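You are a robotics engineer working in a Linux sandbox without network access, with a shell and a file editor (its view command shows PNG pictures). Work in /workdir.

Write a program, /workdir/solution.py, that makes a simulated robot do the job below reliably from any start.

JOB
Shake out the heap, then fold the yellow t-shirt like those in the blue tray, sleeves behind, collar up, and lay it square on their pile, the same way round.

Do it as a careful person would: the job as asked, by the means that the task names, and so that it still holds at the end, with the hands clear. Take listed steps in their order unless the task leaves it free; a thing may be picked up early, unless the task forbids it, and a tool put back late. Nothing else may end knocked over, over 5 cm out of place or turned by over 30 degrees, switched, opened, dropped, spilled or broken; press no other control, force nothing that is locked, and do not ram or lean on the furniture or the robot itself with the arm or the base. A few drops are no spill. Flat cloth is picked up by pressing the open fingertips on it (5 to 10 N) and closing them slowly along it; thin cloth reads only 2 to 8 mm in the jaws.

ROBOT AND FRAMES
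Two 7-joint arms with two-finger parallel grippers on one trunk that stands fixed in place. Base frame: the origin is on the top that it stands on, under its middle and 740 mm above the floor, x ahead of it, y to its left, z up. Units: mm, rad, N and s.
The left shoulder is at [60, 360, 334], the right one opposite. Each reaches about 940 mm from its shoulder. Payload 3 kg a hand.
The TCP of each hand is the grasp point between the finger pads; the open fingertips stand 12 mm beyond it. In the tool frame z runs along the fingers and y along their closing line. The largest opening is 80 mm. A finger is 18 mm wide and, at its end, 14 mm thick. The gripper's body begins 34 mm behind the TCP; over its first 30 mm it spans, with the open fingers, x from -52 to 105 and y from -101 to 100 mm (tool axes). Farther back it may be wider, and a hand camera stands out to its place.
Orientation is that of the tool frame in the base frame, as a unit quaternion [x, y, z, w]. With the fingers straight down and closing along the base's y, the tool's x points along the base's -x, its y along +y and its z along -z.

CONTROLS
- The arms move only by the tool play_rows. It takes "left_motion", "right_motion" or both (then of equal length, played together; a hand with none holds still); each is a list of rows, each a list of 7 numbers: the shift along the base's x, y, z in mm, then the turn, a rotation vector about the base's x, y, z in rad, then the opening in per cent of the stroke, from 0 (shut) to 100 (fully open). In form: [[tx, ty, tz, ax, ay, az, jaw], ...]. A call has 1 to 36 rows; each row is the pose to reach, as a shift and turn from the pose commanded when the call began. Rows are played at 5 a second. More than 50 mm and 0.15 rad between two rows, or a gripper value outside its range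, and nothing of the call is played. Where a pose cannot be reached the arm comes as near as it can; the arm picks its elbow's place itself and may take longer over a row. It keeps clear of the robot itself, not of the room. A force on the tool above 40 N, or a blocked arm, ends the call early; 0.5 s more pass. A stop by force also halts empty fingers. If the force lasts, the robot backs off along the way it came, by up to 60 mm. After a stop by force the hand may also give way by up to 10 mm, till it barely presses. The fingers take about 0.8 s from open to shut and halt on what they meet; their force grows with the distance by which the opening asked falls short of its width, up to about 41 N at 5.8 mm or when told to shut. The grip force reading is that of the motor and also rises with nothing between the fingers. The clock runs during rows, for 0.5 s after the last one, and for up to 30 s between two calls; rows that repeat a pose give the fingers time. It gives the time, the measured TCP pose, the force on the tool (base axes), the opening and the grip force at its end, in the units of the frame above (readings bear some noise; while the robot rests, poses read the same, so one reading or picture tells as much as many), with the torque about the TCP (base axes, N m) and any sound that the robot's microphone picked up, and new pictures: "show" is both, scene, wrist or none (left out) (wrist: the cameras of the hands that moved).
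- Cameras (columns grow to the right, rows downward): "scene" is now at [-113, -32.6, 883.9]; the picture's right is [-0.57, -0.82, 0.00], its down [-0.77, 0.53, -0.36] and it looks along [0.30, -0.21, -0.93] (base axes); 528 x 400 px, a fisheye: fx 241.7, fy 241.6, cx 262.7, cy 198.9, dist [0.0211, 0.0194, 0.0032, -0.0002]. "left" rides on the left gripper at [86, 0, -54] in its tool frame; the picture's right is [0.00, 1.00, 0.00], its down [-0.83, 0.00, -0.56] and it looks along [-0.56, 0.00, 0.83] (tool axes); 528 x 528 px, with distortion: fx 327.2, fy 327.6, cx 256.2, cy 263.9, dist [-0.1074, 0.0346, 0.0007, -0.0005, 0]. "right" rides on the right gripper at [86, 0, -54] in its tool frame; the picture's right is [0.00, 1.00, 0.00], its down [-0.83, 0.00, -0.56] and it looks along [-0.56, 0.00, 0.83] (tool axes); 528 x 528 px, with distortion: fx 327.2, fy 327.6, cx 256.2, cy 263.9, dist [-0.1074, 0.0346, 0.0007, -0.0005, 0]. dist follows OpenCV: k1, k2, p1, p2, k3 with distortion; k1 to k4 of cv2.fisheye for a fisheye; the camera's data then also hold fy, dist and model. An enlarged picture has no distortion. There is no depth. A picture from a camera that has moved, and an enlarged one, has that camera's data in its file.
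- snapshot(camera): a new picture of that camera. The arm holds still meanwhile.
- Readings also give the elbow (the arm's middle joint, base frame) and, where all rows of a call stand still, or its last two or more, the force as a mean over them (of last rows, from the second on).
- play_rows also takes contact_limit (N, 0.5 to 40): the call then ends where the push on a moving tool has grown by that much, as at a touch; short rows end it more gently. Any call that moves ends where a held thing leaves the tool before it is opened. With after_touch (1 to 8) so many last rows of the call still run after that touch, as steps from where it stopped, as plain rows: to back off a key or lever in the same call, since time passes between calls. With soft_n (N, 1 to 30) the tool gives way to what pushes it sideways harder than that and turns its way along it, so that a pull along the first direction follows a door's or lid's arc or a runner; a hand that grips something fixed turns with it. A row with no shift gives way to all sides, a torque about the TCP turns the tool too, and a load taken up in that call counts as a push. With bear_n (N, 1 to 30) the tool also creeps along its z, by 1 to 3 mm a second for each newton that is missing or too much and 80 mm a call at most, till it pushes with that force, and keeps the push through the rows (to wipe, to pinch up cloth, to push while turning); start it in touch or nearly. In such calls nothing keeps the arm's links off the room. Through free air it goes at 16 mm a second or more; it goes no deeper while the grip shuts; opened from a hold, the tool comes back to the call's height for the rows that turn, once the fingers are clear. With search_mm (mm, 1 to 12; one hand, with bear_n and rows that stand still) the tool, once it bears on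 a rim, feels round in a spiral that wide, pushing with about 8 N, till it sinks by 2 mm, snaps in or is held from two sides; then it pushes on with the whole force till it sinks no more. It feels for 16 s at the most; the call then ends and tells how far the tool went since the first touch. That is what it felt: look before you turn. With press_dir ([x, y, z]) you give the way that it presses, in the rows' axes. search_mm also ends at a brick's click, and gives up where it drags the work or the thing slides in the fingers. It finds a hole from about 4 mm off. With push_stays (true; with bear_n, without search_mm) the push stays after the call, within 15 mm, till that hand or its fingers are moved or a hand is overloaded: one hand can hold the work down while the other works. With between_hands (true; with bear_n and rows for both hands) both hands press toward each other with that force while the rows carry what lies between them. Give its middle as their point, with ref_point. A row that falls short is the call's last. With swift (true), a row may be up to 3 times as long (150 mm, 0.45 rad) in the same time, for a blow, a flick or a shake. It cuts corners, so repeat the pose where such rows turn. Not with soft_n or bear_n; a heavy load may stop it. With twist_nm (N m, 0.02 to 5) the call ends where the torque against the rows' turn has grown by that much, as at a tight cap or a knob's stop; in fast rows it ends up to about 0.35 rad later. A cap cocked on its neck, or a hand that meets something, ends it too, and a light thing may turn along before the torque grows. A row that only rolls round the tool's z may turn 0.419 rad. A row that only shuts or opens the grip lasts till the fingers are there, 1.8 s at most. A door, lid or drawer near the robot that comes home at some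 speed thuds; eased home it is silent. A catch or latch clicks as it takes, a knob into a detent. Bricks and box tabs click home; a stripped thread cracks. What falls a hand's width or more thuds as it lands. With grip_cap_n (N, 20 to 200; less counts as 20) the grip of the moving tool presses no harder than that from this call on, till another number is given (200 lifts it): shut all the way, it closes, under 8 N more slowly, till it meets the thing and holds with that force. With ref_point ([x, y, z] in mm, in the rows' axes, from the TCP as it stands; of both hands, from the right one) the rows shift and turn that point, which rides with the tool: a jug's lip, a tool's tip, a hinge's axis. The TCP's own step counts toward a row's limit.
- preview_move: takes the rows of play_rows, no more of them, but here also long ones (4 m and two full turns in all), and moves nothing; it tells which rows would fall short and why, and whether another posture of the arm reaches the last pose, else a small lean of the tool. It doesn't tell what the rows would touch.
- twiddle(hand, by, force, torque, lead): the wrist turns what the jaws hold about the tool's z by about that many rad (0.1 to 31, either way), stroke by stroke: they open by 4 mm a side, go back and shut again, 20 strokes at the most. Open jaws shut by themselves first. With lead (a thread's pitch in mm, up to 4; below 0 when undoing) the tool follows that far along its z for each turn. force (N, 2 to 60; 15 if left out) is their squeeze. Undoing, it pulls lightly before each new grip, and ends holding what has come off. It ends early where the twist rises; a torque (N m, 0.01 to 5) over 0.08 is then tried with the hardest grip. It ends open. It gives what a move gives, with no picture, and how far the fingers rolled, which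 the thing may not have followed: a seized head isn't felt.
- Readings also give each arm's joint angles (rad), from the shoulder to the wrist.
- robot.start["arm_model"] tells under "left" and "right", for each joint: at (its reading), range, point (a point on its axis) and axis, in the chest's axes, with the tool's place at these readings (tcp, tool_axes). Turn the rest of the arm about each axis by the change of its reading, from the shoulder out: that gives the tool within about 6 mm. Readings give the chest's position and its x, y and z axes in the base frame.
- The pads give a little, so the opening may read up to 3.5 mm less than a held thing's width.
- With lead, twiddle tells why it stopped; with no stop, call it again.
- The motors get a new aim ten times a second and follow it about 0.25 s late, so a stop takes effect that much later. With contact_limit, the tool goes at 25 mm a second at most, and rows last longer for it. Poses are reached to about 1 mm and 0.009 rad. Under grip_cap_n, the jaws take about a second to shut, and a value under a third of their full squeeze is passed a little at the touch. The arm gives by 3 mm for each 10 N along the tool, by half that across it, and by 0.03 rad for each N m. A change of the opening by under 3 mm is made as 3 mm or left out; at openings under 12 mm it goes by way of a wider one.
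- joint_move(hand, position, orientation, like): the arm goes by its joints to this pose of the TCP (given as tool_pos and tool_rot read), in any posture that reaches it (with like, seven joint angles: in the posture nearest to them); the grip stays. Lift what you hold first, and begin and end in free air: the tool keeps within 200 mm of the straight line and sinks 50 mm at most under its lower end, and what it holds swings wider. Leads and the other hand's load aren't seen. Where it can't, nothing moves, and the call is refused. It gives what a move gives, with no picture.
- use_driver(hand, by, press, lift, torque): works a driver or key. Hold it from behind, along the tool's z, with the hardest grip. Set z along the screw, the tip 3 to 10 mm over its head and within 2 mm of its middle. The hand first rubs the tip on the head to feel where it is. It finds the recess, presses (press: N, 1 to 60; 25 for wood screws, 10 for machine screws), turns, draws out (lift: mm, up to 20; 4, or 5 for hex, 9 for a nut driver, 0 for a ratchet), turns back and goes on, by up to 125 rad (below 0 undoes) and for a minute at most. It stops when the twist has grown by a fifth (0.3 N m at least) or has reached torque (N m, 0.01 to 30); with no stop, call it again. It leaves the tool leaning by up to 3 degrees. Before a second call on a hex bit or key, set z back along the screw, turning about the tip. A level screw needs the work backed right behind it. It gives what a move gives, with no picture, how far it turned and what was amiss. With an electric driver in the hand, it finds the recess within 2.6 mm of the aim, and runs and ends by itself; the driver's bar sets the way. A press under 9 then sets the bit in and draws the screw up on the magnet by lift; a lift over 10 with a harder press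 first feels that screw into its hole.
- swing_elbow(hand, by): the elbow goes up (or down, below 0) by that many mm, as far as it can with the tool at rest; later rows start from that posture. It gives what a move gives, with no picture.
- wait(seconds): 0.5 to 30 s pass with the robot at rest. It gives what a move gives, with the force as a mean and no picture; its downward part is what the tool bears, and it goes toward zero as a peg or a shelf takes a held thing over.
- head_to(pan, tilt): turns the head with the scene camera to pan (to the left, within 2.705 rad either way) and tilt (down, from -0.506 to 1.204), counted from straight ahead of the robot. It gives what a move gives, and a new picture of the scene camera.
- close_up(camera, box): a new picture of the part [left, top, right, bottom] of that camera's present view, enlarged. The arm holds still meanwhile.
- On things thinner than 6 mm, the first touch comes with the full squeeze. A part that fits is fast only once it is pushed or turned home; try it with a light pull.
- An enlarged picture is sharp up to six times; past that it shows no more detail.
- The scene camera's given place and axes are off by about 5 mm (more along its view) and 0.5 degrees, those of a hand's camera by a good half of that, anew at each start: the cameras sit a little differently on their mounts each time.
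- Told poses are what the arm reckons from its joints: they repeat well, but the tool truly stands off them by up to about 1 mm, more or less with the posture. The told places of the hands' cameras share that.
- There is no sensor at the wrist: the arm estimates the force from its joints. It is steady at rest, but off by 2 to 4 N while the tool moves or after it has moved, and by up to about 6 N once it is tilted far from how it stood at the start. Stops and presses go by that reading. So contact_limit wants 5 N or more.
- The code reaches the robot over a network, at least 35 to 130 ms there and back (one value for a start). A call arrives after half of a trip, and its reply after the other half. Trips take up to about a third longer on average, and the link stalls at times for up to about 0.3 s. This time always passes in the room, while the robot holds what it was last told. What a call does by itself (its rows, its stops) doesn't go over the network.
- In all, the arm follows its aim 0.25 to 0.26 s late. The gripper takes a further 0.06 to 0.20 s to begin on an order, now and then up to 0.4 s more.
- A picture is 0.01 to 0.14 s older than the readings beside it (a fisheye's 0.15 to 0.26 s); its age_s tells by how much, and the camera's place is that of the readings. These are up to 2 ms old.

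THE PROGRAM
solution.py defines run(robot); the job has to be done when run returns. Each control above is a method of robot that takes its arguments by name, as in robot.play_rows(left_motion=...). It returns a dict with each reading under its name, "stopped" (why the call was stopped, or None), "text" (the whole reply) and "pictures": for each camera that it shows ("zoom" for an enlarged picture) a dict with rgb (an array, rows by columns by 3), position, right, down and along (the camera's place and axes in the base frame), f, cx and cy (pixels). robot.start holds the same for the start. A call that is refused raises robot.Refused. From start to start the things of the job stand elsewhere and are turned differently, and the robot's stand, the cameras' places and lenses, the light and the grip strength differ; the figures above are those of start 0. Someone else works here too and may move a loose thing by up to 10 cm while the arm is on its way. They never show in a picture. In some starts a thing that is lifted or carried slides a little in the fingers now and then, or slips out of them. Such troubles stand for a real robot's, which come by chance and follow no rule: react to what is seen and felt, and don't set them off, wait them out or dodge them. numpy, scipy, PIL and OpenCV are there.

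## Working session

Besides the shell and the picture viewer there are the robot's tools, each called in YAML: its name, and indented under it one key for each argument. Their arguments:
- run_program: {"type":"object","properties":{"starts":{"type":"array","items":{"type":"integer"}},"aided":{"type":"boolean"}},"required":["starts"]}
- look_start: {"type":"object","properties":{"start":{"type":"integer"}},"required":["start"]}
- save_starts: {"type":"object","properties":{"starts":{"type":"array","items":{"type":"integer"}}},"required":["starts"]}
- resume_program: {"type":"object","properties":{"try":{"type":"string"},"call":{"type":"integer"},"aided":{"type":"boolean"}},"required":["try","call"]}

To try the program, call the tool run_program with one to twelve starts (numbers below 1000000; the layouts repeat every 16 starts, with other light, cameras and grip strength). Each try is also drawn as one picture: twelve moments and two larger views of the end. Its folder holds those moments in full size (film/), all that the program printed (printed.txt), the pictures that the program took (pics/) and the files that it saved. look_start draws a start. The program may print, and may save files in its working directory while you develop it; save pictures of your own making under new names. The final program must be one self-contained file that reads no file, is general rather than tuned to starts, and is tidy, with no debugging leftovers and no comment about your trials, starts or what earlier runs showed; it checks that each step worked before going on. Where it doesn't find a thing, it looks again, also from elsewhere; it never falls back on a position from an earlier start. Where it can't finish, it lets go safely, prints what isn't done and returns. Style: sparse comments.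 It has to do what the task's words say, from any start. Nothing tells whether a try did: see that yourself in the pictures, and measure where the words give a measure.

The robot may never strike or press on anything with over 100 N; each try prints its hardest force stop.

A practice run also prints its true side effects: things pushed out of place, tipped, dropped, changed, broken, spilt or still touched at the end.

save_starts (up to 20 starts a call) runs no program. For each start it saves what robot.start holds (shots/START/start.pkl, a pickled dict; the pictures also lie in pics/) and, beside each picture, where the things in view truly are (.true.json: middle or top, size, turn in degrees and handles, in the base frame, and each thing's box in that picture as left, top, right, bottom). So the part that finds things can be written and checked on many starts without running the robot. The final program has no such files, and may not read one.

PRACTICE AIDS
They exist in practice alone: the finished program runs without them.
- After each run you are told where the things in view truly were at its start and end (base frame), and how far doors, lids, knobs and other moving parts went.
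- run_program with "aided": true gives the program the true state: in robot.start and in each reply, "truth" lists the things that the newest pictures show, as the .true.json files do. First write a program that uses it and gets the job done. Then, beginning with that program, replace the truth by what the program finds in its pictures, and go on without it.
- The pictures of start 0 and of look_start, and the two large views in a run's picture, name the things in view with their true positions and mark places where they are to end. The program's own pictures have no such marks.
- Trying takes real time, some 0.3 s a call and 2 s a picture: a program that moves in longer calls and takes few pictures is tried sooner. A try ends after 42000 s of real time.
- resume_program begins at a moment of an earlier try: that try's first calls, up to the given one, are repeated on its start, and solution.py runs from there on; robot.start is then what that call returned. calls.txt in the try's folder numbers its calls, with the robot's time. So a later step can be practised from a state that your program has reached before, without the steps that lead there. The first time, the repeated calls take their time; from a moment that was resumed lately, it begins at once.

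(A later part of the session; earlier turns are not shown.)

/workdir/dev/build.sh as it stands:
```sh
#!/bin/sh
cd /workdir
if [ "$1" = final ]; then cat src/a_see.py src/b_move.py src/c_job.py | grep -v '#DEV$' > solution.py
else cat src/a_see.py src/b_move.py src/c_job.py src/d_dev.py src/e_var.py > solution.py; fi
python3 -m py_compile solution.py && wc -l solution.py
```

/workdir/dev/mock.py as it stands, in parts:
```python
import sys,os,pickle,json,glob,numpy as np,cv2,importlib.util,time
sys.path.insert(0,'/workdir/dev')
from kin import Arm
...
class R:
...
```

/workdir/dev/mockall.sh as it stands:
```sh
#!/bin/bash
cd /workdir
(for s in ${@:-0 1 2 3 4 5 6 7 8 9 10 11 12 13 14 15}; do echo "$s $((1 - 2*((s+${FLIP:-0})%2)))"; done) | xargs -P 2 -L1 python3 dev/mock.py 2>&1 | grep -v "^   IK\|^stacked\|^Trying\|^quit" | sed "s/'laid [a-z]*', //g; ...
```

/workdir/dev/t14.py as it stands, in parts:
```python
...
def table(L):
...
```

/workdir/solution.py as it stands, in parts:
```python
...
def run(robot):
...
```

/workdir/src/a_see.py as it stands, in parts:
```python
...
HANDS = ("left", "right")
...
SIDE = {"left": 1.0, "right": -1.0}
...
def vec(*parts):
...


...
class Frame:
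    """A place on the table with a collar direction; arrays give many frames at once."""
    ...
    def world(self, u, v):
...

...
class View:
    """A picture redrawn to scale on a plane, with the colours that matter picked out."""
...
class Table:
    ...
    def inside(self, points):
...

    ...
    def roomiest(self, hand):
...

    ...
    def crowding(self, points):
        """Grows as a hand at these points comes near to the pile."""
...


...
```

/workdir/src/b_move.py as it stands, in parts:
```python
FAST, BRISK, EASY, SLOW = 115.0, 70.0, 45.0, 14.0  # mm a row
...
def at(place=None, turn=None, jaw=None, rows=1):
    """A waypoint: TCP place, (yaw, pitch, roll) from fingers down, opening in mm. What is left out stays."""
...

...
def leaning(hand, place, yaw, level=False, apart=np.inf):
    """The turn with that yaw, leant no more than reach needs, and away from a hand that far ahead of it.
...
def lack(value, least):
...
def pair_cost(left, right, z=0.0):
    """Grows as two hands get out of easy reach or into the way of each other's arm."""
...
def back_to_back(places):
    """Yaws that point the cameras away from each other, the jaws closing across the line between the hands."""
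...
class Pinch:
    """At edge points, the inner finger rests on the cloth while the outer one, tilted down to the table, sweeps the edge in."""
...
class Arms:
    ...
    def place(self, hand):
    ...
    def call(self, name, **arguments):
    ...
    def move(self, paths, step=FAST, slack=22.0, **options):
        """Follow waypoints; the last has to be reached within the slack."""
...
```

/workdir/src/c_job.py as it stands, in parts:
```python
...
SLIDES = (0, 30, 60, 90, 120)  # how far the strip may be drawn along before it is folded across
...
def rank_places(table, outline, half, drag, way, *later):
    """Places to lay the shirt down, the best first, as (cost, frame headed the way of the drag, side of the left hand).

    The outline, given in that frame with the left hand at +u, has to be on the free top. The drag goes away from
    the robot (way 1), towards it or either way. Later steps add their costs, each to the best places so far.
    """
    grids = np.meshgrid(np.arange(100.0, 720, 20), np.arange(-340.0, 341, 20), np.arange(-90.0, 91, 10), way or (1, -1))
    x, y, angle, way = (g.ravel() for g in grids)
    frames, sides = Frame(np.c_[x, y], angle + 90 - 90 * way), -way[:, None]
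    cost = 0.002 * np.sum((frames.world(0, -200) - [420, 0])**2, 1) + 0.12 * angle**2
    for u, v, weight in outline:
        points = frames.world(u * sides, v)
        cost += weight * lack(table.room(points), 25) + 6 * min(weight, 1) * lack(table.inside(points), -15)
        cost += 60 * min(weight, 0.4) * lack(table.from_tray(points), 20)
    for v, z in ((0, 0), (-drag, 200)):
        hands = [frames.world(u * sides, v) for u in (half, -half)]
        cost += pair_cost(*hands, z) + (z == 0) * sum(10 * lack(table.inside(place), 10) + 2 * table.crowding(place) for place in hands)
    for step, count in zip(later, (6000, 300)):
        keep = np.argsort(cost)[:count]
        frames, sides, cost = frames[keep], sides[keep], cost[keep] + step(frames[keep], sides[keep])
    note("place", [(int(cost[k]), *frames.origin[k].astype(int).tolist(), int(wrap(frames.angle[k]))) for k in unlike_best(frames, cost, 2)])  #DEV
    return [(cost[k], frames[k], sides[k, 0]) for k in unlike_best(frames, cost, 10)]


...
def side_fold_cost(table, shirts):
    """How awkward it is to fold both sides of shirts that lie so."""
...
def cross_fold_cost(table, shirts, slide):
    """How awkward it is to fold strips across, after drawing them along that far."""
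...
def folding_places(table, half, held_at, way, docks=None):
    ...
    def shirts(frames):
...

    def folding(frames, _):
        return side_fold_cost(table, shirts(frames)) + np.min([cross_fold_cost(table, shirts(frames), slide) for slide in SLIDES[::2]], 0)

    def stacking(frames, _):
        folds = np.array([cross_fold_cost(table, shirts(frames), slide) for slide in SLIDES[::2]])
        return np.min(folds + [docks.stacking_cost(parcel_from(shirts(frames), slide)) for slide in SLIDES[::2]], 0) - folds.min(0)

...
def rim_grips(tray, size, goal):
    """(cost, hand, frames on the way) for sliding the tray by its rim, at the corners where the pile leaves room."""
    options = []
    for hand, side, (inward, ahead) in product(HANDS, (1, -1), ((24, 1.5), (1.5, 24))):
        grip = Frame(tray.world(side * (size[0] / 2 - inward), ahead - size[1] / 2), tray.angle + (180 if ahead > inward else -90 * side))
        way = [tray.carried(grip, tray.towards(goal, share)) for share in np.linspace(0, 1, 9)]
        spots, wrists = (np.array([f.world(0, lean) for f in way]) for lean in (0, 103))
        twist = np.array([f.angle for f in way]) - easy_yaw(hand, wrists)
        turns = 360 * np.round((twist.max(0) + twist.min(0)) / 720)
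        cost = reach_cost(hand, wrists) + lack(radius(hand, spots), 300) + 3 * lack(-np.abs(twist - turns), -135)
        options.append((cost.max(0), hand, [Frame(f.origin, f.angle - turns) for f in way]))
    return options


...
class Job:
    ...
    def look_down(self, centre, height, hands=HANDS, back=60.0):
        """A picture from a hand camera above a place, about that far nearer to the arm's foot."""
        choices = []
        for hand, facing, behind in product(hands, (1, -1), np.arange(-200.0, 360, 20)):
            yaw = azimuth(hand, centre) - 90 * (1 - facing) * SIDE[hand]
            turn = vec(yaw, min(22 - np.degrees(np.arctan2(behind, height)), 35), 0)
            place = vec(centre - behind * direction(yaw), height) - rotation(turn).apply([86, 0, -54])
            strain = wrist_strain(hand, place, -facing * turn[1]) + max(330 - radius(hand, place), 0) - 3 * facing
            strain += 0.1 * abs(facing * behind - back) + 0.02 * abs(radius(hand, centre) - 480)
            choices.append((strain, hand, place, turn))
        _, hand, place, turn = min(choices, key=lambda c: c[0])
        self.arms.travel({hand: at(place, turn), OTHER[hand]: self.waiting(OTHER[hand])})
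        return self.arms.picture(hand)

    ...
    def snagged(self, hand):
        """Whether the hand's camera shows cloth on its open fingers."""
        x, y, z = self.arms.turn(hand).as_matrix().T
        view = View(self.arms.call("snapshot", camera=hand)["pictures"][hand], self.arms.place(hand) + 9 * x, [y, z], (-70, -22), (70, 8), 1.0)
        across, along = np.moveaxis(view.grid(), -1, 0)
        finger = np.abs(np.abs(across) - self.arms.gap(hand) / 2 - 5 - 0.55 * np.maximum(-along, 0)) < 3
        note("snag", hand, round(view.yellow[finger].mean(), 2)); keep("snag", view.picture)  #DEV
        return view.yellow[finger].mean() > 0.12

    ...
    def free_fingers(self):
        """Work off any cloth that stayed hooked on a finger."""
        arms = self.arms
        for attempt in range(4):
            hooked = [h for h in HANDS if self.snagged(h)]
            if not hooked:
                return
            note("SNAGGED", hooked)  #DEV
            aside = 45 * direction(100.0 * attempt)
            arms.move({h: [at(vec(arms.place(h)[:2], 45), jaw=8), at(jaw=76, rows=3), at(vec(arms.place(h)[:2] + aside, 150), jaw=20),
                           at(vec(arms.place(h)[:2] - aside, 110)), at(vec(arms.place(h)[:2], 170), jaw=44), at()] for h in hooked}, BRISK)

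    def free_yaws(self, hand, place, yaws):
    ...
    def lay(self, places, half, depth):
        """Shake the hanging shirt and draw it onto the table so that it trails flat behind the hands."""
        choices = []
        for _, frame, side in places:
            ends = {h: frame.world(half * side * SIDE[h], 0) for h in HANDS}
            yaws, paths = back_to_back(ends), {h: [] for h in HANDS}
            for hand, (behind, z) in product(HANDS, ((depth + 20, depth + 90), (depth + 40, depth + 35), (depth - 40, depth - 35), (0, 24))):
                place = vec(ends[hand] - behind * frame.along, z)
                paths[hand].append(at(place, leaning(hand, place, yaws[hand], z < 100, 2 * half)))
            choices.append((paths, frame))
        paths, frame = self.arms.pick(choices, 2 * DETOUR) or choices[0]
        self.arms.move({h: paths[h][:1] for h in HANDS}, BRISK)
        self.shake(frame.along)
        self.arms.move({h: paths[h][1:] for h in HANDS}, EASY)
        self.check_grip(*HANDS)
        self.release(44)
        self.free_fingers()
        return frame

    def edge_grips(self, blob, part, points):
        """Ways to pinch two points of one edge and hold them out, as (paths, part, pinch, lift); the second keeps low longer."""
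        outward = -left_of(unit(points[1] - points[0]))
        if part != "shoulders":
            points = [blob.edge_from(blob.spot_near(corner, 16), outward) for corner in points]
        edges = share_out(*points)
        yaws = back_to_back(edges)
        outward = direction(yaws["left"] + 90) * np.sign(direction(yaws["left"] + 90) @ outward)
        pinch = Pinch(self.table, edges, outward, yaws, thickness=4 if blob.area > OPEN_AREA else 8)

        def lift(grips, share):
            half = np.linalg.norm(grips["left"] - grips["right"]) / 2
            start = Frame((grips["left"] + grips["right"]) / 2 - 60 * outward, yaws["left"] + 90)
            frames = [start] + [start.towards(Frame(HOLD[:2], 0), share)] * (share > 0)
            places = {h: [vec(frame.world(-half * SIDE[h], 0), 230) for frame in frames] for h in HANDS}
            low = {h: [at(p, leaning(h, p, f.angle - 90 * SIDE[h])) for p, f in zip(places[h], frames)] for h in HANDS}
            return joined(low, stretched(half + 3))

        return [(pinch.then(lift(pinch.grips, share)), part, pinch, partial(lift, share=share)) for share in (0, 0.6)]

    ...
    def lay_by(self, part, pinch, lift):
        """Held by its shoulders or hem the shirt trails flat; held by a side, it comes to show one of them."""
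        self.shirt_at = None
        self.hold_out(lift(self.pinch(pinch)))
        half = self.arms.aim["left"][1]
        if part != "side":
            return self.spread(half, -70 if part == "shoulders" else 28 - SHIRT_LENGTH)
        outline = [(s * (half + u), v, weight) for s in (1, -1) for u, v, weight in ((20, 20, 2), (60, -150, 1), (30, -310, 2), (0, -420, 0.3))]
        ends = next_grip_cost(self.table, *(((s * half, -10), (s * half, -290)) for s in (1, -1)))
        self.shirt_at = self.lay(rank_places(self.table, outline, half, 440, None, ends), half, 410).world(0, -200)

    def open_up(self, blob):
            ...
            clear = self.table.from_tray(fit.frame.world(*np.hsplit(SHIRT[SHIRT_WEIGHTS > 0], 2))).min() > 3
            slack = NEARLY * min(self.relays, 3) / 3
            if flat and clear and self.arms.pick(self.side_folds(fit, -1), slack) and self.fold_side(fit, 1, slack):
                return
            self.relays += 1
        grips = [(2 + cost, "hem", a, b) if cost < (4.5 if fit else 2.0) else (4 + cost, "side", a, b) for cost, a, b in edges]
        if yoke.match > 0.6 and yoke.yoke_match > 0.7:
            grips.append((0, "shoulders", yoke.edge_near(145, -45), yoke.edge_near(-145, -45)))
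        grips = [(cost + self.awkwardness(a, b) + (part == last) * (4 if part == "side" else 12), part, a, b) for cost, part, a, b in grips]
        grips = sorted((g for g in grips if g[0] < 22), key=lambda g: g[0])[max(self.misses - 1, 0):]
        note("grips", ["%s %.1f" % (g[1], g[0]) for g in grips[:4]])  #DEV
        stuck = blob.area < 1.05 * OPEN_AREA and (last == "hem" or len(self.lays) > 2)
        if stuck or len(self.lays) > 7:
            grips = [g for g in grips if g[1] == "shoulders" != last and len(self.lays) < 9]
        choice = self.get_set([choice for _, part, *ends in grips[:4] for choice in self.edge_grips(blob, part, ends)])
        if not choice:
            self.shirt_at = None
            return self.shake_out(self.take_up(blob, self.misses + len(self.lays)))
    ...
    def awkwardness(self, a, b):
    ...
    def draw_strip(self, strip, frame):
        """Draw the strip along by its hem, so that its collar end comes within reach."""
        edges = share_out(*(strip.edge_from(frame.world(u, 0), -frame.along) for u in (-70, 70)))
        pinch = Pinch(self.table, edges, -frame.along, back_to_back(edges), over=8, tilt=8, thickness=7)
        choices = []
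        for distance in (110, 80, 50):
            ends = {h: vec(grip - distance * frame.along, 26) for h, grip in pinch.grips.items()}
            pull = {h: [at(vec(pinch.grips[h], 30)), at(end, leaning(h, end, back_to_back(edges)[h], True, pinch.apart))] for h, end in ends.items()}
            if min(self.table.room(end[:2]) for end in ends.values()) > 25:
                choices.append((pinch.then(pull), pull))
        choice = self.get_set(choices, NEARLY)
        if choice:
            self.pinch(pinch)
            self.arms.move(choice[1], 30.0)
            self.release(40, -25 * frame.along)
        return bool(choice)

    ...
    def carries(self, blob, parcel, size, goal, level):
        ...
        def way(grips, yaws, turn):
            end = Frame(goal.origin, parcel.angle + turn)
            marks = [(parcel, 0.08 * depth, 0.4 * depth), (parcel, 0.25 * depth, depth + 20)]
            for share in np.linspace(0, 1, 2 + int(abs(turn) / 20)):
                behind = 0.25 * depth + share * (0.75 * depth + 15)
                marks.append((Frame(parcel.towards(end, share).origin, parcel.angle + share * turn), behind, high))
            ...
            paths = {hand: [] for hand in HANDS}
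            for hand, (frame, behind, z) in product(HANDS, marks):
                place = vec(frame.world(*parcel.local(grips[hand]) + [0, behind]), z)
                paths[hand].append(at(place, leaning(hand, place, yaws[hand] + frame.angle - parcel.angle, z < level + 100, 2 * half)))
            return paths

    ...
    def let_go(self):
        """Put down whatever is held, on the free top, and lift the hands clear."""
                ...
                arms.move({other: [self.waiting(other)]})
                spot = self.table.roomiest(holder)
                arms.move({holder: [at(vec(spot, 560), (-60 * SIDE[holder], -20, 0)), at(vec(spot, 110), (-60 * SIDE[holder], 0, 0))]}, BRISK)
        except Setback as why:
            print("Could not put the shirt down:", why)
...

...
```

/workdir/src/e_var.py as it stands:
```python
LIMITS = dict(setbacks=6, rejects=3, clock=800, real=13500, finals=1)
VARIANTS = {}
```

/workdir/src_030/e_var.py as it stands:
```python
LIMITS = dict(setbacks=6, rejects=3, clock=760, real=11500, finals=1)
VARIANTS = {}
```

```bash
cd /workdir; cat > dev/e9.py <<'E'
import sys; sys.path.insert(0,'/workdir/dev'); from ed import *
sub(C,'''    for v, z in ((0, 0), (-drag, 200)):
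        hands = [frames.world(u * sides, v) for u in (half, -half)]
        cost += pair_cost(*hands, z) + (z == 0) * sum(10 * lack(table.inside(place), 10) + 2 * table.crowding(place) for place in hands)
''','''    starts, ends = ([frames.world(u * sides, v) for u in (half, -half)] for v in (-drag, 0))
    cost += pair_cost(*starts, 200) + pair_cost(*ends) + sum(10 * lack(table.inside(end), 10) + 2 * table.crowding(end) for end in ends)
''')
sub(C,'''    cost += pair_cost(*starts, 200) + pair_cost(*ends) + sum(10 * lack(table.inside(end), 10) + 2 * table.crowding(end) for end in ends)
''','''    cost += pair_cost(*starts, 200) + pair_cost(*ends)
    cost += sum(10 * lack(table.inside(end), 10) + 2 * table.crowding(end) for end in ends)
''')
sub(C,'''    def folding(frames, _):
        return side_fold_cost(table, shirts(frames)) + np.min([cross_fold_cost(table, shirts(frames), slide) for slide in SLIDES[::2]], 0)

    def stacking(frames, _):
        folds = np.array([cross_fold_cost(table, shirts(frames), slide) for slide in SLIDES[::2]])
''','''    def cross_folds(frames):
        return np.array([cross_fold_cost(table, shirts(frames), slide) for slide in SLIDES[::2]])

    def folding(frames, _):
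        return side_fold_cost(table, shirts(frames)) + cross_folds(frames).min(0)

    def stacking(frames, _):
        folds = cross_folds(frames)
''')
sub(C,'''        grip = Frame(tray.world(side * (size[0] / 2 - inward), ahead - size[1] / 2), tray.angle + (180 if ahead > inward else -90 * side))
''','''        corner = tray.world(side * (size[0] / 2 - inward), ahead - size[1] / 2)
        grip = Frame(corner, tray.angle + (180 if ahead > inward else -90 * side))
''')
sub(C,'''        view = View(self.arms.call("snapshot", camera=hand)["pictures"][hand], self.arms.place(hand) + 9 * x, [y, z], (-70, -22), (70, 8), 1.0)
''','''        picture = self.arms.call("snapshot", camera=hand)["pictures"][hand]
        view = View(picture, self.arms.place(hand) + 9 * x, [y, z], (-70, -22), (70, 8), 1.0)
''')
sub(C,'''            arms.move({h: [at(vec(arms.place(h)[:2], 45), jaw=8), at(jaw=76, rows=3), at(vec(arms.place(h)[:2] + aside, 150), jaw=20),
                           at(vec(arms.place(h)[:2] - aside, 110)), at(vec(arms.place(h)[:2], 170), jaw=44), at()] for h in hooked}, BRISK)
''','''            spots = {h: arms.place(h)[:2] for h in hooked}
            arms.move({h: [at(vec(spot, 45), jaw=8), at(jaw=76, rows=3), at(vec(spot + aside, 150), jaw=20),
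                           at(vec(spot - aside, 110)), at(vec(spot, 170), jaw=44), at()] for h, spot in spots.items()}, BRISK)
''')
sub(C,'''        choices = []
        for _, frame, side in places:''','''        choices, marks = [], ((depth + 20, depth + 90), (depth + 40, depth + 35), (depth - 40, depth - 35), (0, 24))
        for _, frame, side in places:''')
sub(C,"product(HANDS, ((depth + 20, depth + 90), (depth + 40, depth + 35), (depth - 40, depth - 35), (0, 24))):","product(HANDS, marks):")
sub(C,'''        outline = [(s * (half + u), v, weight) for s in (1, -1) for u, v, weight in ((20, 20, 2), (60, -150, 1), (30, -310, 2), (0, -420, 0.3))]
''','''        outline = [(s * (half + u), v, weight) for s in (1, -1) for u, v, weight in
                   ((20, 20, 2), (60, -150, 1), (30, -310, 2), (0, -420, 0.3))]
''')
sub(C,'''        grips = [(cost + self.awkwardness(a, b) + (part == last) * (4 if part == "side" else 12), part, a, b) for cost, part, a, b in grips]
''','''        repeat = 4 if last == "side" else 12
        grips = [(cost + self.awkwardness(a, b) + repeat * (part == last), part, a, b) for cost, part, a, b in grips]
''')
sub(C,'''        pinch = Pinch(self.table, edges, -frame.along, back_to_back(edges), over=8, tilt=8, thickness=7)
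''','''        yaws = back_to_back(edges)
        pinch = Pinch(self.table, edges, -frame.along, yaws, over=8, tilt=8, thickness=7)
''')
sub(C,"at(end, leaning(h, end, back_to_back(edges)[h], True, pinch.apart))]","at(end, leaning(h, end, yaws[h], True, pinch.apart))]")
sub(C,'''                paths[hand].append(at(place, leaning(hand, place, yaws[hand] + frame.angle - parcel.angle, z < level + 100, 2 * half)))
''','''                yaw = yaws[hand] + frame.angle - parcel.angle
                paths[hand].append(at(place, leaning(hand, place, yaw, z < level + 100, 2 * half)))
''')
sub(C,'''                spot = self.table.roomiest(holder)
                arms.move({holder: [at(vec(spot, 560), (-60 * SIDE[holder], -20, 0)), at(vec(spot, 110), (-60 * SIDE[holder], 0, 0))]}, BRISK)
''','''                spot, yaw = self.table.roomiest(holder), -60 * SIDE[holder]
                arms.move({holder: [at(vec(spot, 560), (yaw, -20, 0)), at(vec(spot, 110), (yaw, 0, 0))]}, BRISK)
''')
E
python3 dev/e9.py && dev/build.sh && FLIP=1 dev/mockall.sh; cat dev/mock.py | head -40 | cut -c1-220
```

```text
1915 solution.py
== 1 1 t=200 [set NONE of 0 least inf slack 00, slide [ 500 -220] 32, lay [ 500 -220] 32, END]
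== 0 -1 t=254 [set NONE of 0 least inf slack 00, park [590 140] 140, slide [ 440 -100] 122, lay [ 440 -100] 122, END]
== 2 -1 t=192 [set NONE of 0 least inf slack 00, slide [560 320] 152, lay [560 320] 152, END]
== 3 1 t=204 [set NONE of 0 least inf slack 00, slide [ 440 -160] 31, lay [ 439 -160] 31, END]
== 4 -1 t=238 [set NONE of 0 least inf slack 00, park [380 110] -110, slide [ 440 -160] 29, lay [ 440 -160] 29, END]
== 5 1 t=243 [set NONE of 0 least inf slack 00, park [440 20] 90, slide [590 290] 137, lay [590 290] 137, END]
== 6 -1 t=195 [set NONE of 0 least inf slack 00, slide [650 260] 137, lay [650 260] 137, END]
== 7 1 t=215 [set NONE of 0 least inf slack 00, slide [560 260] 166, lay [561 261] 166, END]
== 8 -1 t=225 [set NONE of 0 least inf slack 00, park [560 110] 130, slide [380 -70] 124, lay [382 -70] 124, END]
== 9 1 t=234 [set NONE of 0 least inf slack 00, park [440 50] 90, slide [650 260] 137, lay [650 260] 137, END]
== 10 -1 t=204 [set NONE of 0 least inf slack 00, slide [560 290] 153, lay [560 291] 153, END]
== 11 1 t=224 [set NONE of 0 least inf slack 00, park [440 140] 15, slide [ 440 -130] 31, lay [ 440 -130] 31, END]
== 12 -1 t=233 [set NONE of 0 least inf slack 00, park [530 110] 130, slide [ 380 -100] 122, lay [ 382 -100] 122, END]
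== 13 1 t=208 [set NONE of 0 least inf slack 00, slide [590 290] 149, lay [590 291] 149, END]
== 14 -1 t=205 [set NONE of 0 least inf slack 00, slide [560 290] 153, lay [560 291] 153, END]
== 15 1 t=256 [set NONE of 0 least inf slack 00, park [470 170] -25, slide [ 440 -130] 87, lay [ 439 -129] 87, END]
import sys,os,pickle,json,glob,numpy as np,cv2,importlib.util,time
sys.path.insert(0,'/workdir/dev')
from kin import Arm
from scipy.spatial.transform import Rotation as Rot
st=int(sys.argv[1]); L=st%16; face=int(sys.argv[2]) if len(sys.argv)>2 else 1
d=f'/tmp/mock/m_start{st}'; os.system(f'rm -rf {d}'); os.makedirs(d); os.chdir(d)
sp=importlib.util.spec_from_file_location('S','/workdir/solution.py'); S=importlib.util.module_from_spec(sp); sp.loader.exec_module(S)
LAY={0:(550,160,47,271,30,500),1:(479,-511,-43,397,-196,550),2:(747,453,47,454,375,480),3:(410,-444,-44,345,-93,534),4:(406,-439,-46,334,-119,542),5:(815,385,47,490,325,490),6:(820,360,47,515,283,490),7:(489,753,91,322,4
F=S.Frame(LAY[:2],LAY[2]+90)
def rect(F,w,l,z): return np.array([S.vec(F.world(u*w/2,v*l/2),z) for u,v in((1,1),(1,-1),(-1,-1),(-1,1))])
TPL=np.vstack([S.HALF_SHIRT,S.HALF_SHIRT[-2:0:-1]*[-1,1]]); ROC=np.array([(0,-102),(15,-130),(30,-202),(-30,-202),(-15,-130)],float)
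Y,N=(200,160,50),(60,65,100)
def lift(P,z=3): return np.c_[P,np.full(len(P),z)]
def fold(polys,p,n):
    out=[]
    for P in polys:
        Q=S.resample(P,4)[0]; s=(Q-p)@n
        if (s<0).sum()>2: out.append(Q-np.maximum(s,0)[:,None]*n*1.0 if 0 else Q[s<=0])
        if (s>0).sum()>2: out.append((Q-2*s[:,None]*n)[s>0])
    return out
class R:
    class Refused(Exception): pass
    def __init__(s):
        s.s0=pickle.load(open(f'/workdir/shots/{L}/start.pkl','rb')); s.arm={h:Arm(h) for h in S.HANDS}
        s.p={h:np.array(s.s0[h+'_tool_pos']) for h in S.HANDS}; s.R={h:Rot.from_quat(s.s0[h+'_tool_rot']) for h in S.HANDS}; s.j=dict(left=100,right=100)
        for h in S.HANDS: s.arm[h].q=np.array(s.s0[h+'_joint angles'])
        s.t=0; s.pan=0; s.state='heap'; s.polys=[]; s.motif=None; s.held={}; s.L=385; s.start=s.read(); s.worst={}
    def read(s,**k):
        r=dict(stopped=None,text='',clock=s.t,pictures={},**k)
        for h in S.HANDS: r.update({h+'_elbow':s.arm[h].fk(s.arm[h].q)[2][3].tolist(),h+'_tool_pos':s.p[h].tolist(),h+'_tool_rot':s.R[h].as_quat().tolist(),h+'_finger_gap':max(s.j[h]*.8,7. if s.state=='parcel' else 3.),h
        return r
    def joint_move(s,hand,like,position,orientation,**k): s.p[hand]=np.array(position); s.R[hand]=Rot.from_quat(orientation); s.arm[hand].q=np.array(like); s.arm[hand].move(s.p[hand],s.R[hand].as_matrix(),False); s.arm[h
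    def preview_move(s,**k): r=s.read(); r['text']='every row is in reach'; return r
    def play_rows(s,swift=False,bear_n=0,press_dir=0,contact_limit=0,**k):
        M={h:np.array(k[h+'_motion']) for h in S.HANDS if h+'_motion' in k}; n=len(next(iter(M.values()))); assert 1<=n<=36
        p0,R0=dict(s.p),dict(s.R); lim=3 if swift else 1; prev=dict(s.p)
        for i in range(n):
            for h,m in M.items():
                assert len(m)==n
                p=p0[h]+m[i,:3]; Rr=Rot.from_rotvec(m[i,3:6])*R0[h]
```

```bash
cd /workdir; tail -12 dev/mock.py | cut -c1-260
```

```text
        r['pictures'][camera]=s.render(c,(528,528)); return r
    def close_up(s,camera,box):
        c=s.scene(); m=np.array([box[0]+box[2],box[1]+box[3]])/2-[c['cx'],c['cy']]; t=np.linalg.norm(m)/c['f']; m=S.unit(m)
        al=np.cos(t)*c['along']+np.sin(t)*(m[0]*c['right']+m[1]*c['down']); rt=S.unit(np.cross(c['down'],al))
        z=dict(position=c['position'],along=al,right=rt,down=np.cross(al,rt),f=264/np.tan((box[2]-box[0])/2/c['f']),cx=264,cy=264)
        r=s.read(); r['pictures']['zoom']=s.render(z,(528,528)); return r
S.Job.snagged=lambda s,h:False
r=R(); S.LIMITS['real']=1e9; S.LIMITS['clock']=900; S.run(r)
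log=open('log.txt').read()
print('==',st,face,'t=%.0f'%r.t,[l.split('] ',1)[-1] for l in log.split('\n') if any(k in l for k in('SETBACK','move ','ASIDE','END','QUIT','REJ','laid','FINAL','JUMP','NONE'))])
if 'Traceback' in log: print(log[log.index('Traceback'):][-900:])
for k,v in list(r.worst.items())[:4]: print('   IK',k,str(v).replace('np.float64',''))
```

```bash
cd /workdir; dev/build.sh final; head -n -6 dev/mock.py > /tmp/mockf.py; tail -6 dev/mock.py | head -1 >> /tmp/mockf.py; cat >> /tmp/mockf.py <<'E'
if len(sys.argv)>3: S.TIME_LIMIT=float(sys.argv[3])
r=R(); jobs=[]; J=S.Job
class K(J):
    def __init__(s,r): super().__init__(r); jobs.append(s)
S.Job=K; S.run(r); j=jobs[0]; print('final',st,j.stage,round(r.t),j.tray.origin.round(),j.home.origin.round())
E
(python3 /tmp/mockf.py 0 1; python3 /tmp/mockf.py 7 -1 150) 2>&1 | tail -8 & (python3 /tmp/mockf.py 3 -1; python3 /tmp/mockf.py 15 1 140) 2>&1 | tail -8; wait; awk 'length>135' solution.py | wc -l; grep -n "#" solution.py | cut -c1-150
```

```text
1773 solution.py
  File "/workdir/solution.py", line 730, in play
    reply = self.call("play_rows", **self.rows(poses), **options)
  File "/workdir/solution.py", line 597, in call
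    reply = getattr(self.robot, name)(**arguments)
  File "/tmp/mockf.py", line 45, in play_rows
    if w>85: s.worst[(S._S['calls']+1,h,'elbow')]=(p.round().tolist(),round(w))
                      ^^^^
AttributeError: module 'S' has no attribute '_S'
  File "/workdir/solution.py", line 597, in call
    reply = getattr(self.robot, name)(**arguments)
  File "/tmp/mockf.py", line 43, in play_rows
    if e>3 or mg<0.05: s.worst[(S._S['calls']+1,h)]=(p.round().tolist(),round(e),round(mg,2),s.arm[h].q.round(1).tolist())
                                ^^^^
AttributeError: module 'S' has no attribute '_S'
Not done: the shirt is not folded on the pile.
final 7 parcel 179 [490. 753.] [490. 754.]
0
20:# Half of the flat shirt's outline: across from the middle, and along from the collar's top.
25:SEAM = 96.0  # the top ends about this far short of the tray's middle
259:# How much it matters for the folding that the cloth reaches each point of the outline.
419:FAST, BRISK, EASY, SLOW = 115.0, 70.0, 45.0, 14.0  # mm a row
423:DETOUR, NEARLY = 65.0, 42.0  # how far an arm may fall short of a pose on its way, and in a plan where none is better
424:# Balls (x, y, z, radius) that fill the hand and wrist, in the tool frame.
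744:        if reply["stopped"] and "(arm near" not in reply["stopped"]:  # an arm that only lagged behind may go on
752:SLIDES = (0, 30, 60, 90, 120)  # how far the strip may be drawn along before it is folded across
753:CORNER, BITE = 20.0, 48.0  # a folded shirt is gripped this far in from its sides and from its fold
754:TAKING, LAYING = ((-150, 0), (-50, 190)), ((125, 190), (-115, 60))  # where along it, and how high, the hands then work
755:SLIDING, PARKING, CRAMPED = 1000.0, 4000.0, 60000.0  # costs of extra moves, and of a top that is too small
756:TIME_LIMIT, LATEST = 1300.0, {"askew": 850.0, "loose": 1080.0}  # seconds; a new beginning needs time to be finished
978:    # Looking
1143:    # Gripping
1195:    # Shaking out
1425:    # Folding
1534:    # Stacking
1705:    # The whole job
```

```bash
cd /workdir; sed -i "s/^r=R(); jobs=/S._S={'calls':0}; r=R(); jobs=/" /tmp/mockf.py; (python3 /tmp/mockf.py 0 1; python3 /tmp/mockf.py 2 -1) 2>&1 | tail -8 & (python3 /tmp/mockf.py 3 -1; python3 /tmp/mockf.py 15 1 140) 2>&1 | tail -8; wait; cp -r src src_032; cp solution.py dev/final_032.py
```

```text
stacked [-0.  2.] 0
final 3 done 224 [ 411. -441.] [ 411. -443.]
Not done: the shirt is not folded on the pile.
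final 15 strip 176 [532. 118.] [532. 118.]
stacked [4. 4.] 0
final 0 done 262 [552. 161.] [551. 161.]
stacked [-1.  2.] 0
final 2 done 192 [748. 454.] [748. 454.]
```

run_program:
  starts: [200,201,202,203,204,205,206,207,208,209,210,211]
  aided: false

```text
start 200: the program ran to its end; ended at 546 s after 343 calls; force stops 0; side effects: none; picture: runs/032_start200/film.png
truly, at the start (base frame, mm): yellow t-shirt middle [330.0, -91.0, 31.0], its own corners (two of the hem, then the upper outer ends) [[373.0, -86.0, 2.0], [326.0, -122.0, 1.0], [294.0, -176.0, 1.0], [336.0, -31.0, 1.0]], the middle of its top edge [280.0, -121.0, 22.0], 20% lying open; folded yellow t-shirt middle [420.0, -425.0, 35.0], turned -41.0 degrees; folded yellow t-shirt middle [424.0, -411.0, 14.0], turned -44.0 degrees; shirt tray middle [414.0, -424.0, 6.0], turned -42.0 degrees
truly, at the end (base frame, mm): yellow t-shirt middle [419.0, -423.0, 58.0], its own corners (two of the hem, then the upper outer ends) [[422.0, -340.0, 59.0], [493.0, -413.0, 50.0], [462.0, -437.0, 57.0], [460.0, -385.0, 51.0]], the middle of its top edge [504.0, -337.0, 36.0], 30% lying open; folded yellow t-shirt middle [421.0, -423.0, 35.0], turned -41.0 degrees; folded yellow t-shirt middle [425.0, -409.0, 14.0], turned -44.0 degrees; shirt tray middle [416.0, -422.0, 6.0], turned -42.0 degrees
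Trying again: a pose was out of reach
Opening the shirt up again: it cannot be finished as it lies.

start 201: the program ran to its end; ended at 305 s after 193 calls; force stops 0; side effects: none; picture: runs/032_start201/film.png
truly, at the start (base frame, mm): yellow t-shirt middle [519.0, 374.0, 31.0], its own corners (two of the hem, then the upper outer ends) [[520.0, 418.0, 2.0], [548.0, 365.0, 1.0], [597.0, 325.0, 1.0], [460.0, 390.0, 1.0]], the middle of its top edge [540.0, 320.0, 22.0], 20% lying open
truly, at the end (base frame, mm): yellow t-shirt middle [839.0, 413.0, 59.0], its own corners (two of the hem, then the upper outer ends) [[769.0, 446.0, 54.0], [834.0, 475.0, 60.0], [825.0, 443.0, 54.0], [824.0, 472.0, 63.0]], the middle of its top edge [760.0, 505.0, 47.0], 29% lying open

start 202: the program ran to its end; ended at 256 s after 166 calls; force stops 0; side effects: none; picture: runs/032_start202/film.png
truly, at the start (base frame, mm): yellow t-shirt middle [364.0, 270.0, 31.0], its own corners (two of the hem, then the upper outer ends) [[325.0, 289.0, 2.0], [385.0, 294.0, 1.0], [441.0, 322.0, 1.0], [327.0, 223.0, 1.0]], the middle of its top edge [422.0, 267.0, 22.0], 20% lying open; folded yellow t-shirt middle [509.0, 543.0, 35.0], turned 93.0 degrees; folded yellow t-shirt middle [497.0, 537.0, 14.0], turned 91.0 degrees; shirt tray middle [512.0, 538.0, 6.0], turned 92.0 degrees
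truly, at the end (base frame, mm): yellow t-shirt middle [513.0, 537.0, 59.0], its own corners (two of the hem, then the upper outer ends) [[447.0, 511.0, 55.0], [440.0, 569.0, 57.0], [493.0, 564.0, 54.0], [489.0, 523.0, 50.0]], the middle of its top edge [401.0, 530.0, 47.0], 27% lying open; folded yellow t-shirt middle [495.0, 535.0, 14.0], turned 91.0 degrees; shirt tray middle [511.0, 537.0, 6.0], turned 93.0 degrees

start 203: the program ran to its end; ended at 261 s after 167 calls; force stops 0; side effects: none; picture: runs/032_start203/film.png
truly, at the start (base frame, mm): yellow t-shirt middle [345.0, -105.0, 31.0], its own corners (two of the hem, then the upper outer ends) [[389.0, -104.0, 2.0], [338.0, -135.0, 1.0], [301.0, -186.0, 1.0], [357.0, -46.0, 1.0]], the middle of its top edge [293.0, -129.0, 22.0], 20% lying open; folded yellow t-shirt middle [392.0, -452.0, 35.0], turned -44.0 degrees; folded yellow t-shirt middle [396.0, -442.0, 14.0], turned -46.0 degrees; shirt tray middle [387.0, -450.0, 6.0], turned -45.0 degrees
truly, at the end (base frame, mm): yellow t-shirt middle [392.0, -443.0, 60.0], its own corners (two of the hem, then the upper outer ends) [[427.0, -388.0, 65.0], [455.0, -414.0, 57.0], [424.0, -406.0, 50.0], [452.0, -415.0, 67.0]], the middle of its top edge [477.0, -366.0, 41.0], 29% lying open; folded yellow t-shirt middle [394.0, -452.0, 35.0], turned -44.0 degrees; folded yellow t-shirt middle [398.0, -442.0, 14.0], turned -46.0 degrees; shirt tray middle [388.0, -451.0, 6.0], turned -45.0 degrees

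start 204: the program ran to its end; ended at 383 s after 242 calls; force stops 2, the hardest at 40 N; side effects: none; picture: runs/032_start204/film.png
truly, at the start (base frame, mm): yellow t-shirt middle [362.0, -110.0, 31.0], its own corners (two of the hem, then the upper outer ends) [[405.0, -104.0, 2.0], [358.0, -141.0, 1.0], [327.0, -196.0, 1.0], [367.0, -50.0, 1.0]], the middle of its top edge [312.0, -141.0, 22.0], 20% lying open; folded yellow t-shirt middle [354.0, -483.0, 35.0], turned -43.0 degrees; folded yellow t-shirt middle [358.0, -473.0, 14.0], turned -46.0 degrees; shirt tray middle [349.0, -482.0, 6.0], turned -45.0 degrees
truly, at the end (base frame, mm): yellow t-shirt middle [349.0, -481.0, 59.0], its own corners (two of the hem, then the upper outer ends) [[384.0, -397.0, 53.0], [430.0, -453.0, 52.0], [399.0, -459.0, 54.0], [327.0, -437.0, 56.0]], the middle of its top edge [419.0, -386.0, 44.0], 28% lying open; folded yellow t-shirt middle [352.0, -484.0, 35.0], turned -43.0 degrees; folded yellow t-shirt middle [356.0, -474.0, 14.0], turned -46.0 degrees; shirt tray middle [347.0, -483.0, 6.0], turned -44.0 degrees

start 205: the program ran to its end; ended at 219 s after 142 calls; force stops 0; side effects: none; picture: runs/032_start205/film.png
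truly, at the start (base frame, mm): yellow t-shirt middle [348.0, 249.0, 31.0], its own corners (two of the hem, then the upper outer ends) [[314.0, 275.0, 2.0], [373.0, 268.0, 1.0], [433.0, 285.0, 1.0], [302.0, 210.0, 1.0]], the middle of its top edge [405.0, 236.0, 22.0], 20% lying open; folded yellow t-shirt middle [525.0, 535.0, 35.0], turned 89.0 degrees; folded yellow t-shirt middle [515.0, 533.0, 14.0], turned 87.0 degrees; shirt tray middle [528.0, 531.0, 6.0], turned 88.0 degrees
truly, at the end (base frame, mm): yellow t-shirt middle [528.0, 529.0, 57.0], its own corners (two of the hem, then the upper outer ends) [[464.0, 490.0, 55.0], [460.0, 568.0, 54.0], [501.0, 564.0, 55.0], [502.0, 526.0, 72.0]], the middle of its top edge [406.0, 548.0, 46.0], 30% lying open; folded yellow t-shirt middle [510.0, 532.0, 14.0], turned 87.0 degrees; shirt tray middle [523.0, 530.0, 6.0], turned 89.0 degrees

start 206: the program ran to its end; ended at 272 s after 177 calls; force stops 0; side effects: none; picture: runs/032_start206/film.png
truly, at the start (base frame, mm): yellow t-shirt middle [377.0, 376.0, 31.0], its own corners (two of the hem, then the upper outer ends) [[348.0, 409.0, 2.0], [405.0, 390.0, 1.0], [468.0, 394.0, 1.0], [324.0, 348.0, 1.0]], the middle of its top edge [429.0, 352.0, 22.0], 20% lying open; folded yellow t-shirt middle [421.0, 648.0, 35.0], turned 93.0 degrees; folded yellow t-shirt middle [410.0, 643.0, 14.0], turned 90.0 degrees; shirt tray middle [424.0, 644.0, 6.0], turned 91.0 degrees
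truly, at the end (base frame, mm): yellow t-shirt middle [422.0, 638.0, 59.0], its own corners (two of the hem, then the upper outer ends) [[337.0, 591.0, 56.0], [339.0, 682.0, 56.0], [423.0, 695.0, 55.0], [406.0, 619.0, 50.0]], the middle of its top edge [310.0, 643.0, 47.0], 28% lying open; folded yellow t-shirt middle [421.0, 647.0, 35.0], turned 94.0 degrees

start 207: the program ran to its end; ended at 661 s after 416 calls; force stops 1, the hardest at 40 N; side effects: none; picture: runs/032_start207/film.png
truly, at the start (base frame, mm): yellow t-shirt middle [189.0, 78.0, 31.0], its own corners (two of the hem, then the upper outer ends) [[179.0, 120.0, 2.0], [220.0, 78.0, 1.0], [278.0, 53.0, 1.0], [129.0, 77.0, 1.0]], the middle of its top edge [224.0, 32.0, 22.0], 20% lying open; folded yellow t-shirt middle [531.0, 117.0, 35.0], turned 42.0 degrees; folded yellow t-shirt middle [524.0, 124.0, 14.0], turned 39.0 degrees; shirt tray middle [529.0, 111.0, 6.0], turned 41.0 degrees
truly, at the end (base frame, mm): yellow t-shirt middle [530.0, 112.0, 59.0], its own corners (two of the hem, then the upper outer ends) [[449.0, 142.0, 52.0], [512.0, 181.0, 52.0], [532.0, 185.0, 55.0], [504.0, 136.0, 54.0]], the middle of its top edge [444.0, 197.0, 45.0], 29% lying open; folded yellow t-shirt middle [525.0, 111.0, 35.0], turned 57.0 degrees

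start 208: the program ran to its end; ended at 393 s after 265 calls; force stops 0; side effects: none; picture: runs/032_start208/film.png
truly, at the start (base frame, mm): yellow t-shirt middle [271.0, 30.0, 31.0], its own corners (two of the hem, then the upper outer ends) [[269.0, 74.0, 2.0], [302.0, 24.0, 1.0], [354.0, -11.0, 1.0], [212.0, 40.0, 1.0]], the middle of its top edge [297.0, -21.0, 22.0], 20% lying open; folded yellow t-shirt middle [550.0, 160.0, 35.0], turned 47.0 degrees; folded yellow t-shirt middle [539.0, 163.0, 14.0], turned 45.0 degrees; shirt tray middle [549.0, 154.0, 6.0], turned 46.0 degrees
truly, at the end (base frame, mm): yellow t-shirt middle [552.0, 156.0, 58.0], its own corners (two of the hem, then the upper outer ends) [[454.0, 190.0, 54.0], [509.0, 243.0, 59.0], [537.0, 166.0, 52.0], [534.0, 176.0, 64.0]], the middle of its top edge [473.0, 237.0, 47.0], 28% lying open; folded yellow t-shirt middle [550.0, 164.0, 35.0], turned 47.0 degrees; folded yellow t-shirt middle [540.0, 168.0, 14.0], turned 44.0 degrees

start 209: the program ran to its end; ended at 380 s after 265 calls; force stops 1, the hardest at 40 N; side effects: none; picture: runs/032_start209/film.png
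truly, at the start (base frame, mm): yellow t-shirt middle [397.0, -196.0, 31.0], its own corners (two of the hem, then the upper outer ends) [[435.0, -176.0, 2.0], [404.0, -226.0, 1.0], [393.0, -288.0, 1.0], [381.0, -138.0, 1.0]], the middle of its top edge [361.0, -241.0, 22.0], 20% lying open; folded yellow t-shirt middle [479.0, -511.0, 35.0], turned -43.0 degrees; folded yellow t-shirt middle [483.0, -500.0, 14.0], turned -45.0 degrees; shirt tray middle [474.0, -510.0, 6.0], turned -44.0 degrees
truly, at the end (base frame, mm): yellow t-shirt middle [473.0, -523.0, 59.0], its own corners (two of the hem, then the upper outer ends) [[499.0, -450.0, 54.0], [539.0, -513.0, 58.0], [527.0, -535.0, 60.0], [534.0, -476.0, 58.0]], the middle of its top edge [569.0, -445.0, 47.0], 29% lying open; folded yellow t-shirt middle [481.0, -511.0, 35.0], turned -43.0 degrees; folded yellow t-shirt middle [485.0, -501.0, 14.0], turned -45.0 degrees; shirt tray middle [476.0, -510.0, 6.0], turned -44.0 degrees

start 210: the program ran to its end; ended at 684 s after 422 calls; force stops 0; side effects: none; picture: runs/032_start210/film.png
truly, at the start (base frame, mm): yellow t-shirt middle [454.0, 375.0, 31.0], its own corners (two of the hem, then the upper outer ends) [[444.0, 417.0, 2.0], [485.0, 374.0, 1.0], [542.0, 348.0, 1.0], [394.0, 374.0, 1.0]], the middle of its top edge [488.0, 328.0, 22.0], 20% lying open; folded yellow t-shirt middle [747.0, 453.0, 35.0], turned 47.0 degrees
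truly, at the end (base frame, mm): yellow t-shirt middle [748.0, 443.0, 59.0], its own corners (two of the hem, then the upper outer ends) [[683.0, 477.0, 52.0], [725.0, 513.0, 60.0], [752.0, 512.0, 55.0], [686.0, 485.0, 73.0]], the middle of its top edge [655.0, 524.0, 46.0], 29% lying open; folded yellow t-shirt middle [747.0, 456.0, 35.0], turned 47.0 degrees; folded yellow t-shirt middle [736.0, 460.0, 14.0], turned 45.0 degrees; shirt tray middle [746.0, 450.0, 6.0], turned 46.0 degrees
Trying again: a pose was out of reach
Could not put the shirt down: a pose was out of reach
Opening the shirt up again: it cannot be finished as it lies.

start 211: the program ran to its end; ended at 499 s after 307 calls; force stops 1, the hardest at 40 N; side effects: none; picture: runs/032_start211/film.png
truly, at the start (base frame, mm): yellow t-shirt middle [345.0, -93.0, 31.0], its own corners (two of the hem, then the upper outer ends) [[388.0, -84.0, 2.0], [344.0, -124.0, 1.0], [316.0, -181.0, 1.0], [346.0, -33.0, 1.0]], the middle of its top edge [298.0, -127.0, 22.0], 20% lying open; folded yellow t-shirt middle [410.0, -444.0, 35.0], turned -44.0 degrees; folded yellow t-shirt middle [414.0, -434.0, 14.0], turned -46.0 degrees; shirt tray middle [405.0, -443.0, 6.0], turned -45.0 degrees
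truly, at the end (base frame, mm): yellow t-shirt middle [405.0, -458.0, 59.0], its own corners (two of the hem, then the upper outer ends) [[436.0, -384.0, 55.0], [469.0, -430.0, 53.0], [426.0, -413.0, 51.0], [457.0, -424.0, 62.0]], the middle of its top edge [486.0, -369.0, 47.0], 29% lying open; folded yellow t-shirt middle [405.0, -445.0, 35.0], turned -44.0 degrees; folded yellow t-shirt middle [410.0, -436.0, 14.0], turned -47.0 degrees; shirt tray middle [400.0, -444.0, 6.0], turned -45.0 degrees
Opening the shirt up again: it cannot be finished as it lies.
```

```bash
cd /workdir; cmp solution.py dev/final_032.py && echo same; ls runs/032_start200 runs/032_start200/film; for s in $(seq 200 211); do echo $s $(ls runs/032_start$s/pics | grep png | tail -5 | tr '\n' ' '); done
```

```text
same
runs/032_start200:
calls.txt
film
film.png
pics
printed.txt
solution.py

runs/032_start200/film:
00_0s.png
01_17s.png
02_54s.png
03_78s.png
04_96s.png
05_138s.png
06_173s.png
07_242s.png
08_304s.png
09_383s.png
10_529s.png
11_546s.png
200 371_right.png 382_right.png 384_right.png 386_right.png 388_scene.png
201 207_left.png 219_left.png 222_left.png 224_left.png 227_scene.png
202 179_left.png 190_left.png 192_left.png 194_left.png 196_scene.png
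203 178_right.png 190_right.png 193_right.png 195_right.png 197_scene.png
204 263_right.png 275_right.png 277_right.png 279_right.png 281_scene.png
205 152_left.png 163_left.png 165_left.png 168_left.png 170_scene.png
206 191_left.png 203_left.png 206_left.png 208_left.png 210_scene.png
207 446_right.png 456_left.png 458_left.png 460_left.png 463_scene.png
208 274_right.png 296_left.png 298_left.png 300_left.png 302_scene.png
209 286_right.png 297_right.png 299_right.png 301_right.png 303_scene.png
210 453_left.png 464_left.png 466_left.png 468_left.png 471_scene.png
211 332_right.png 344_right.png 346_right.png 348_right.png 350_scene.png
```

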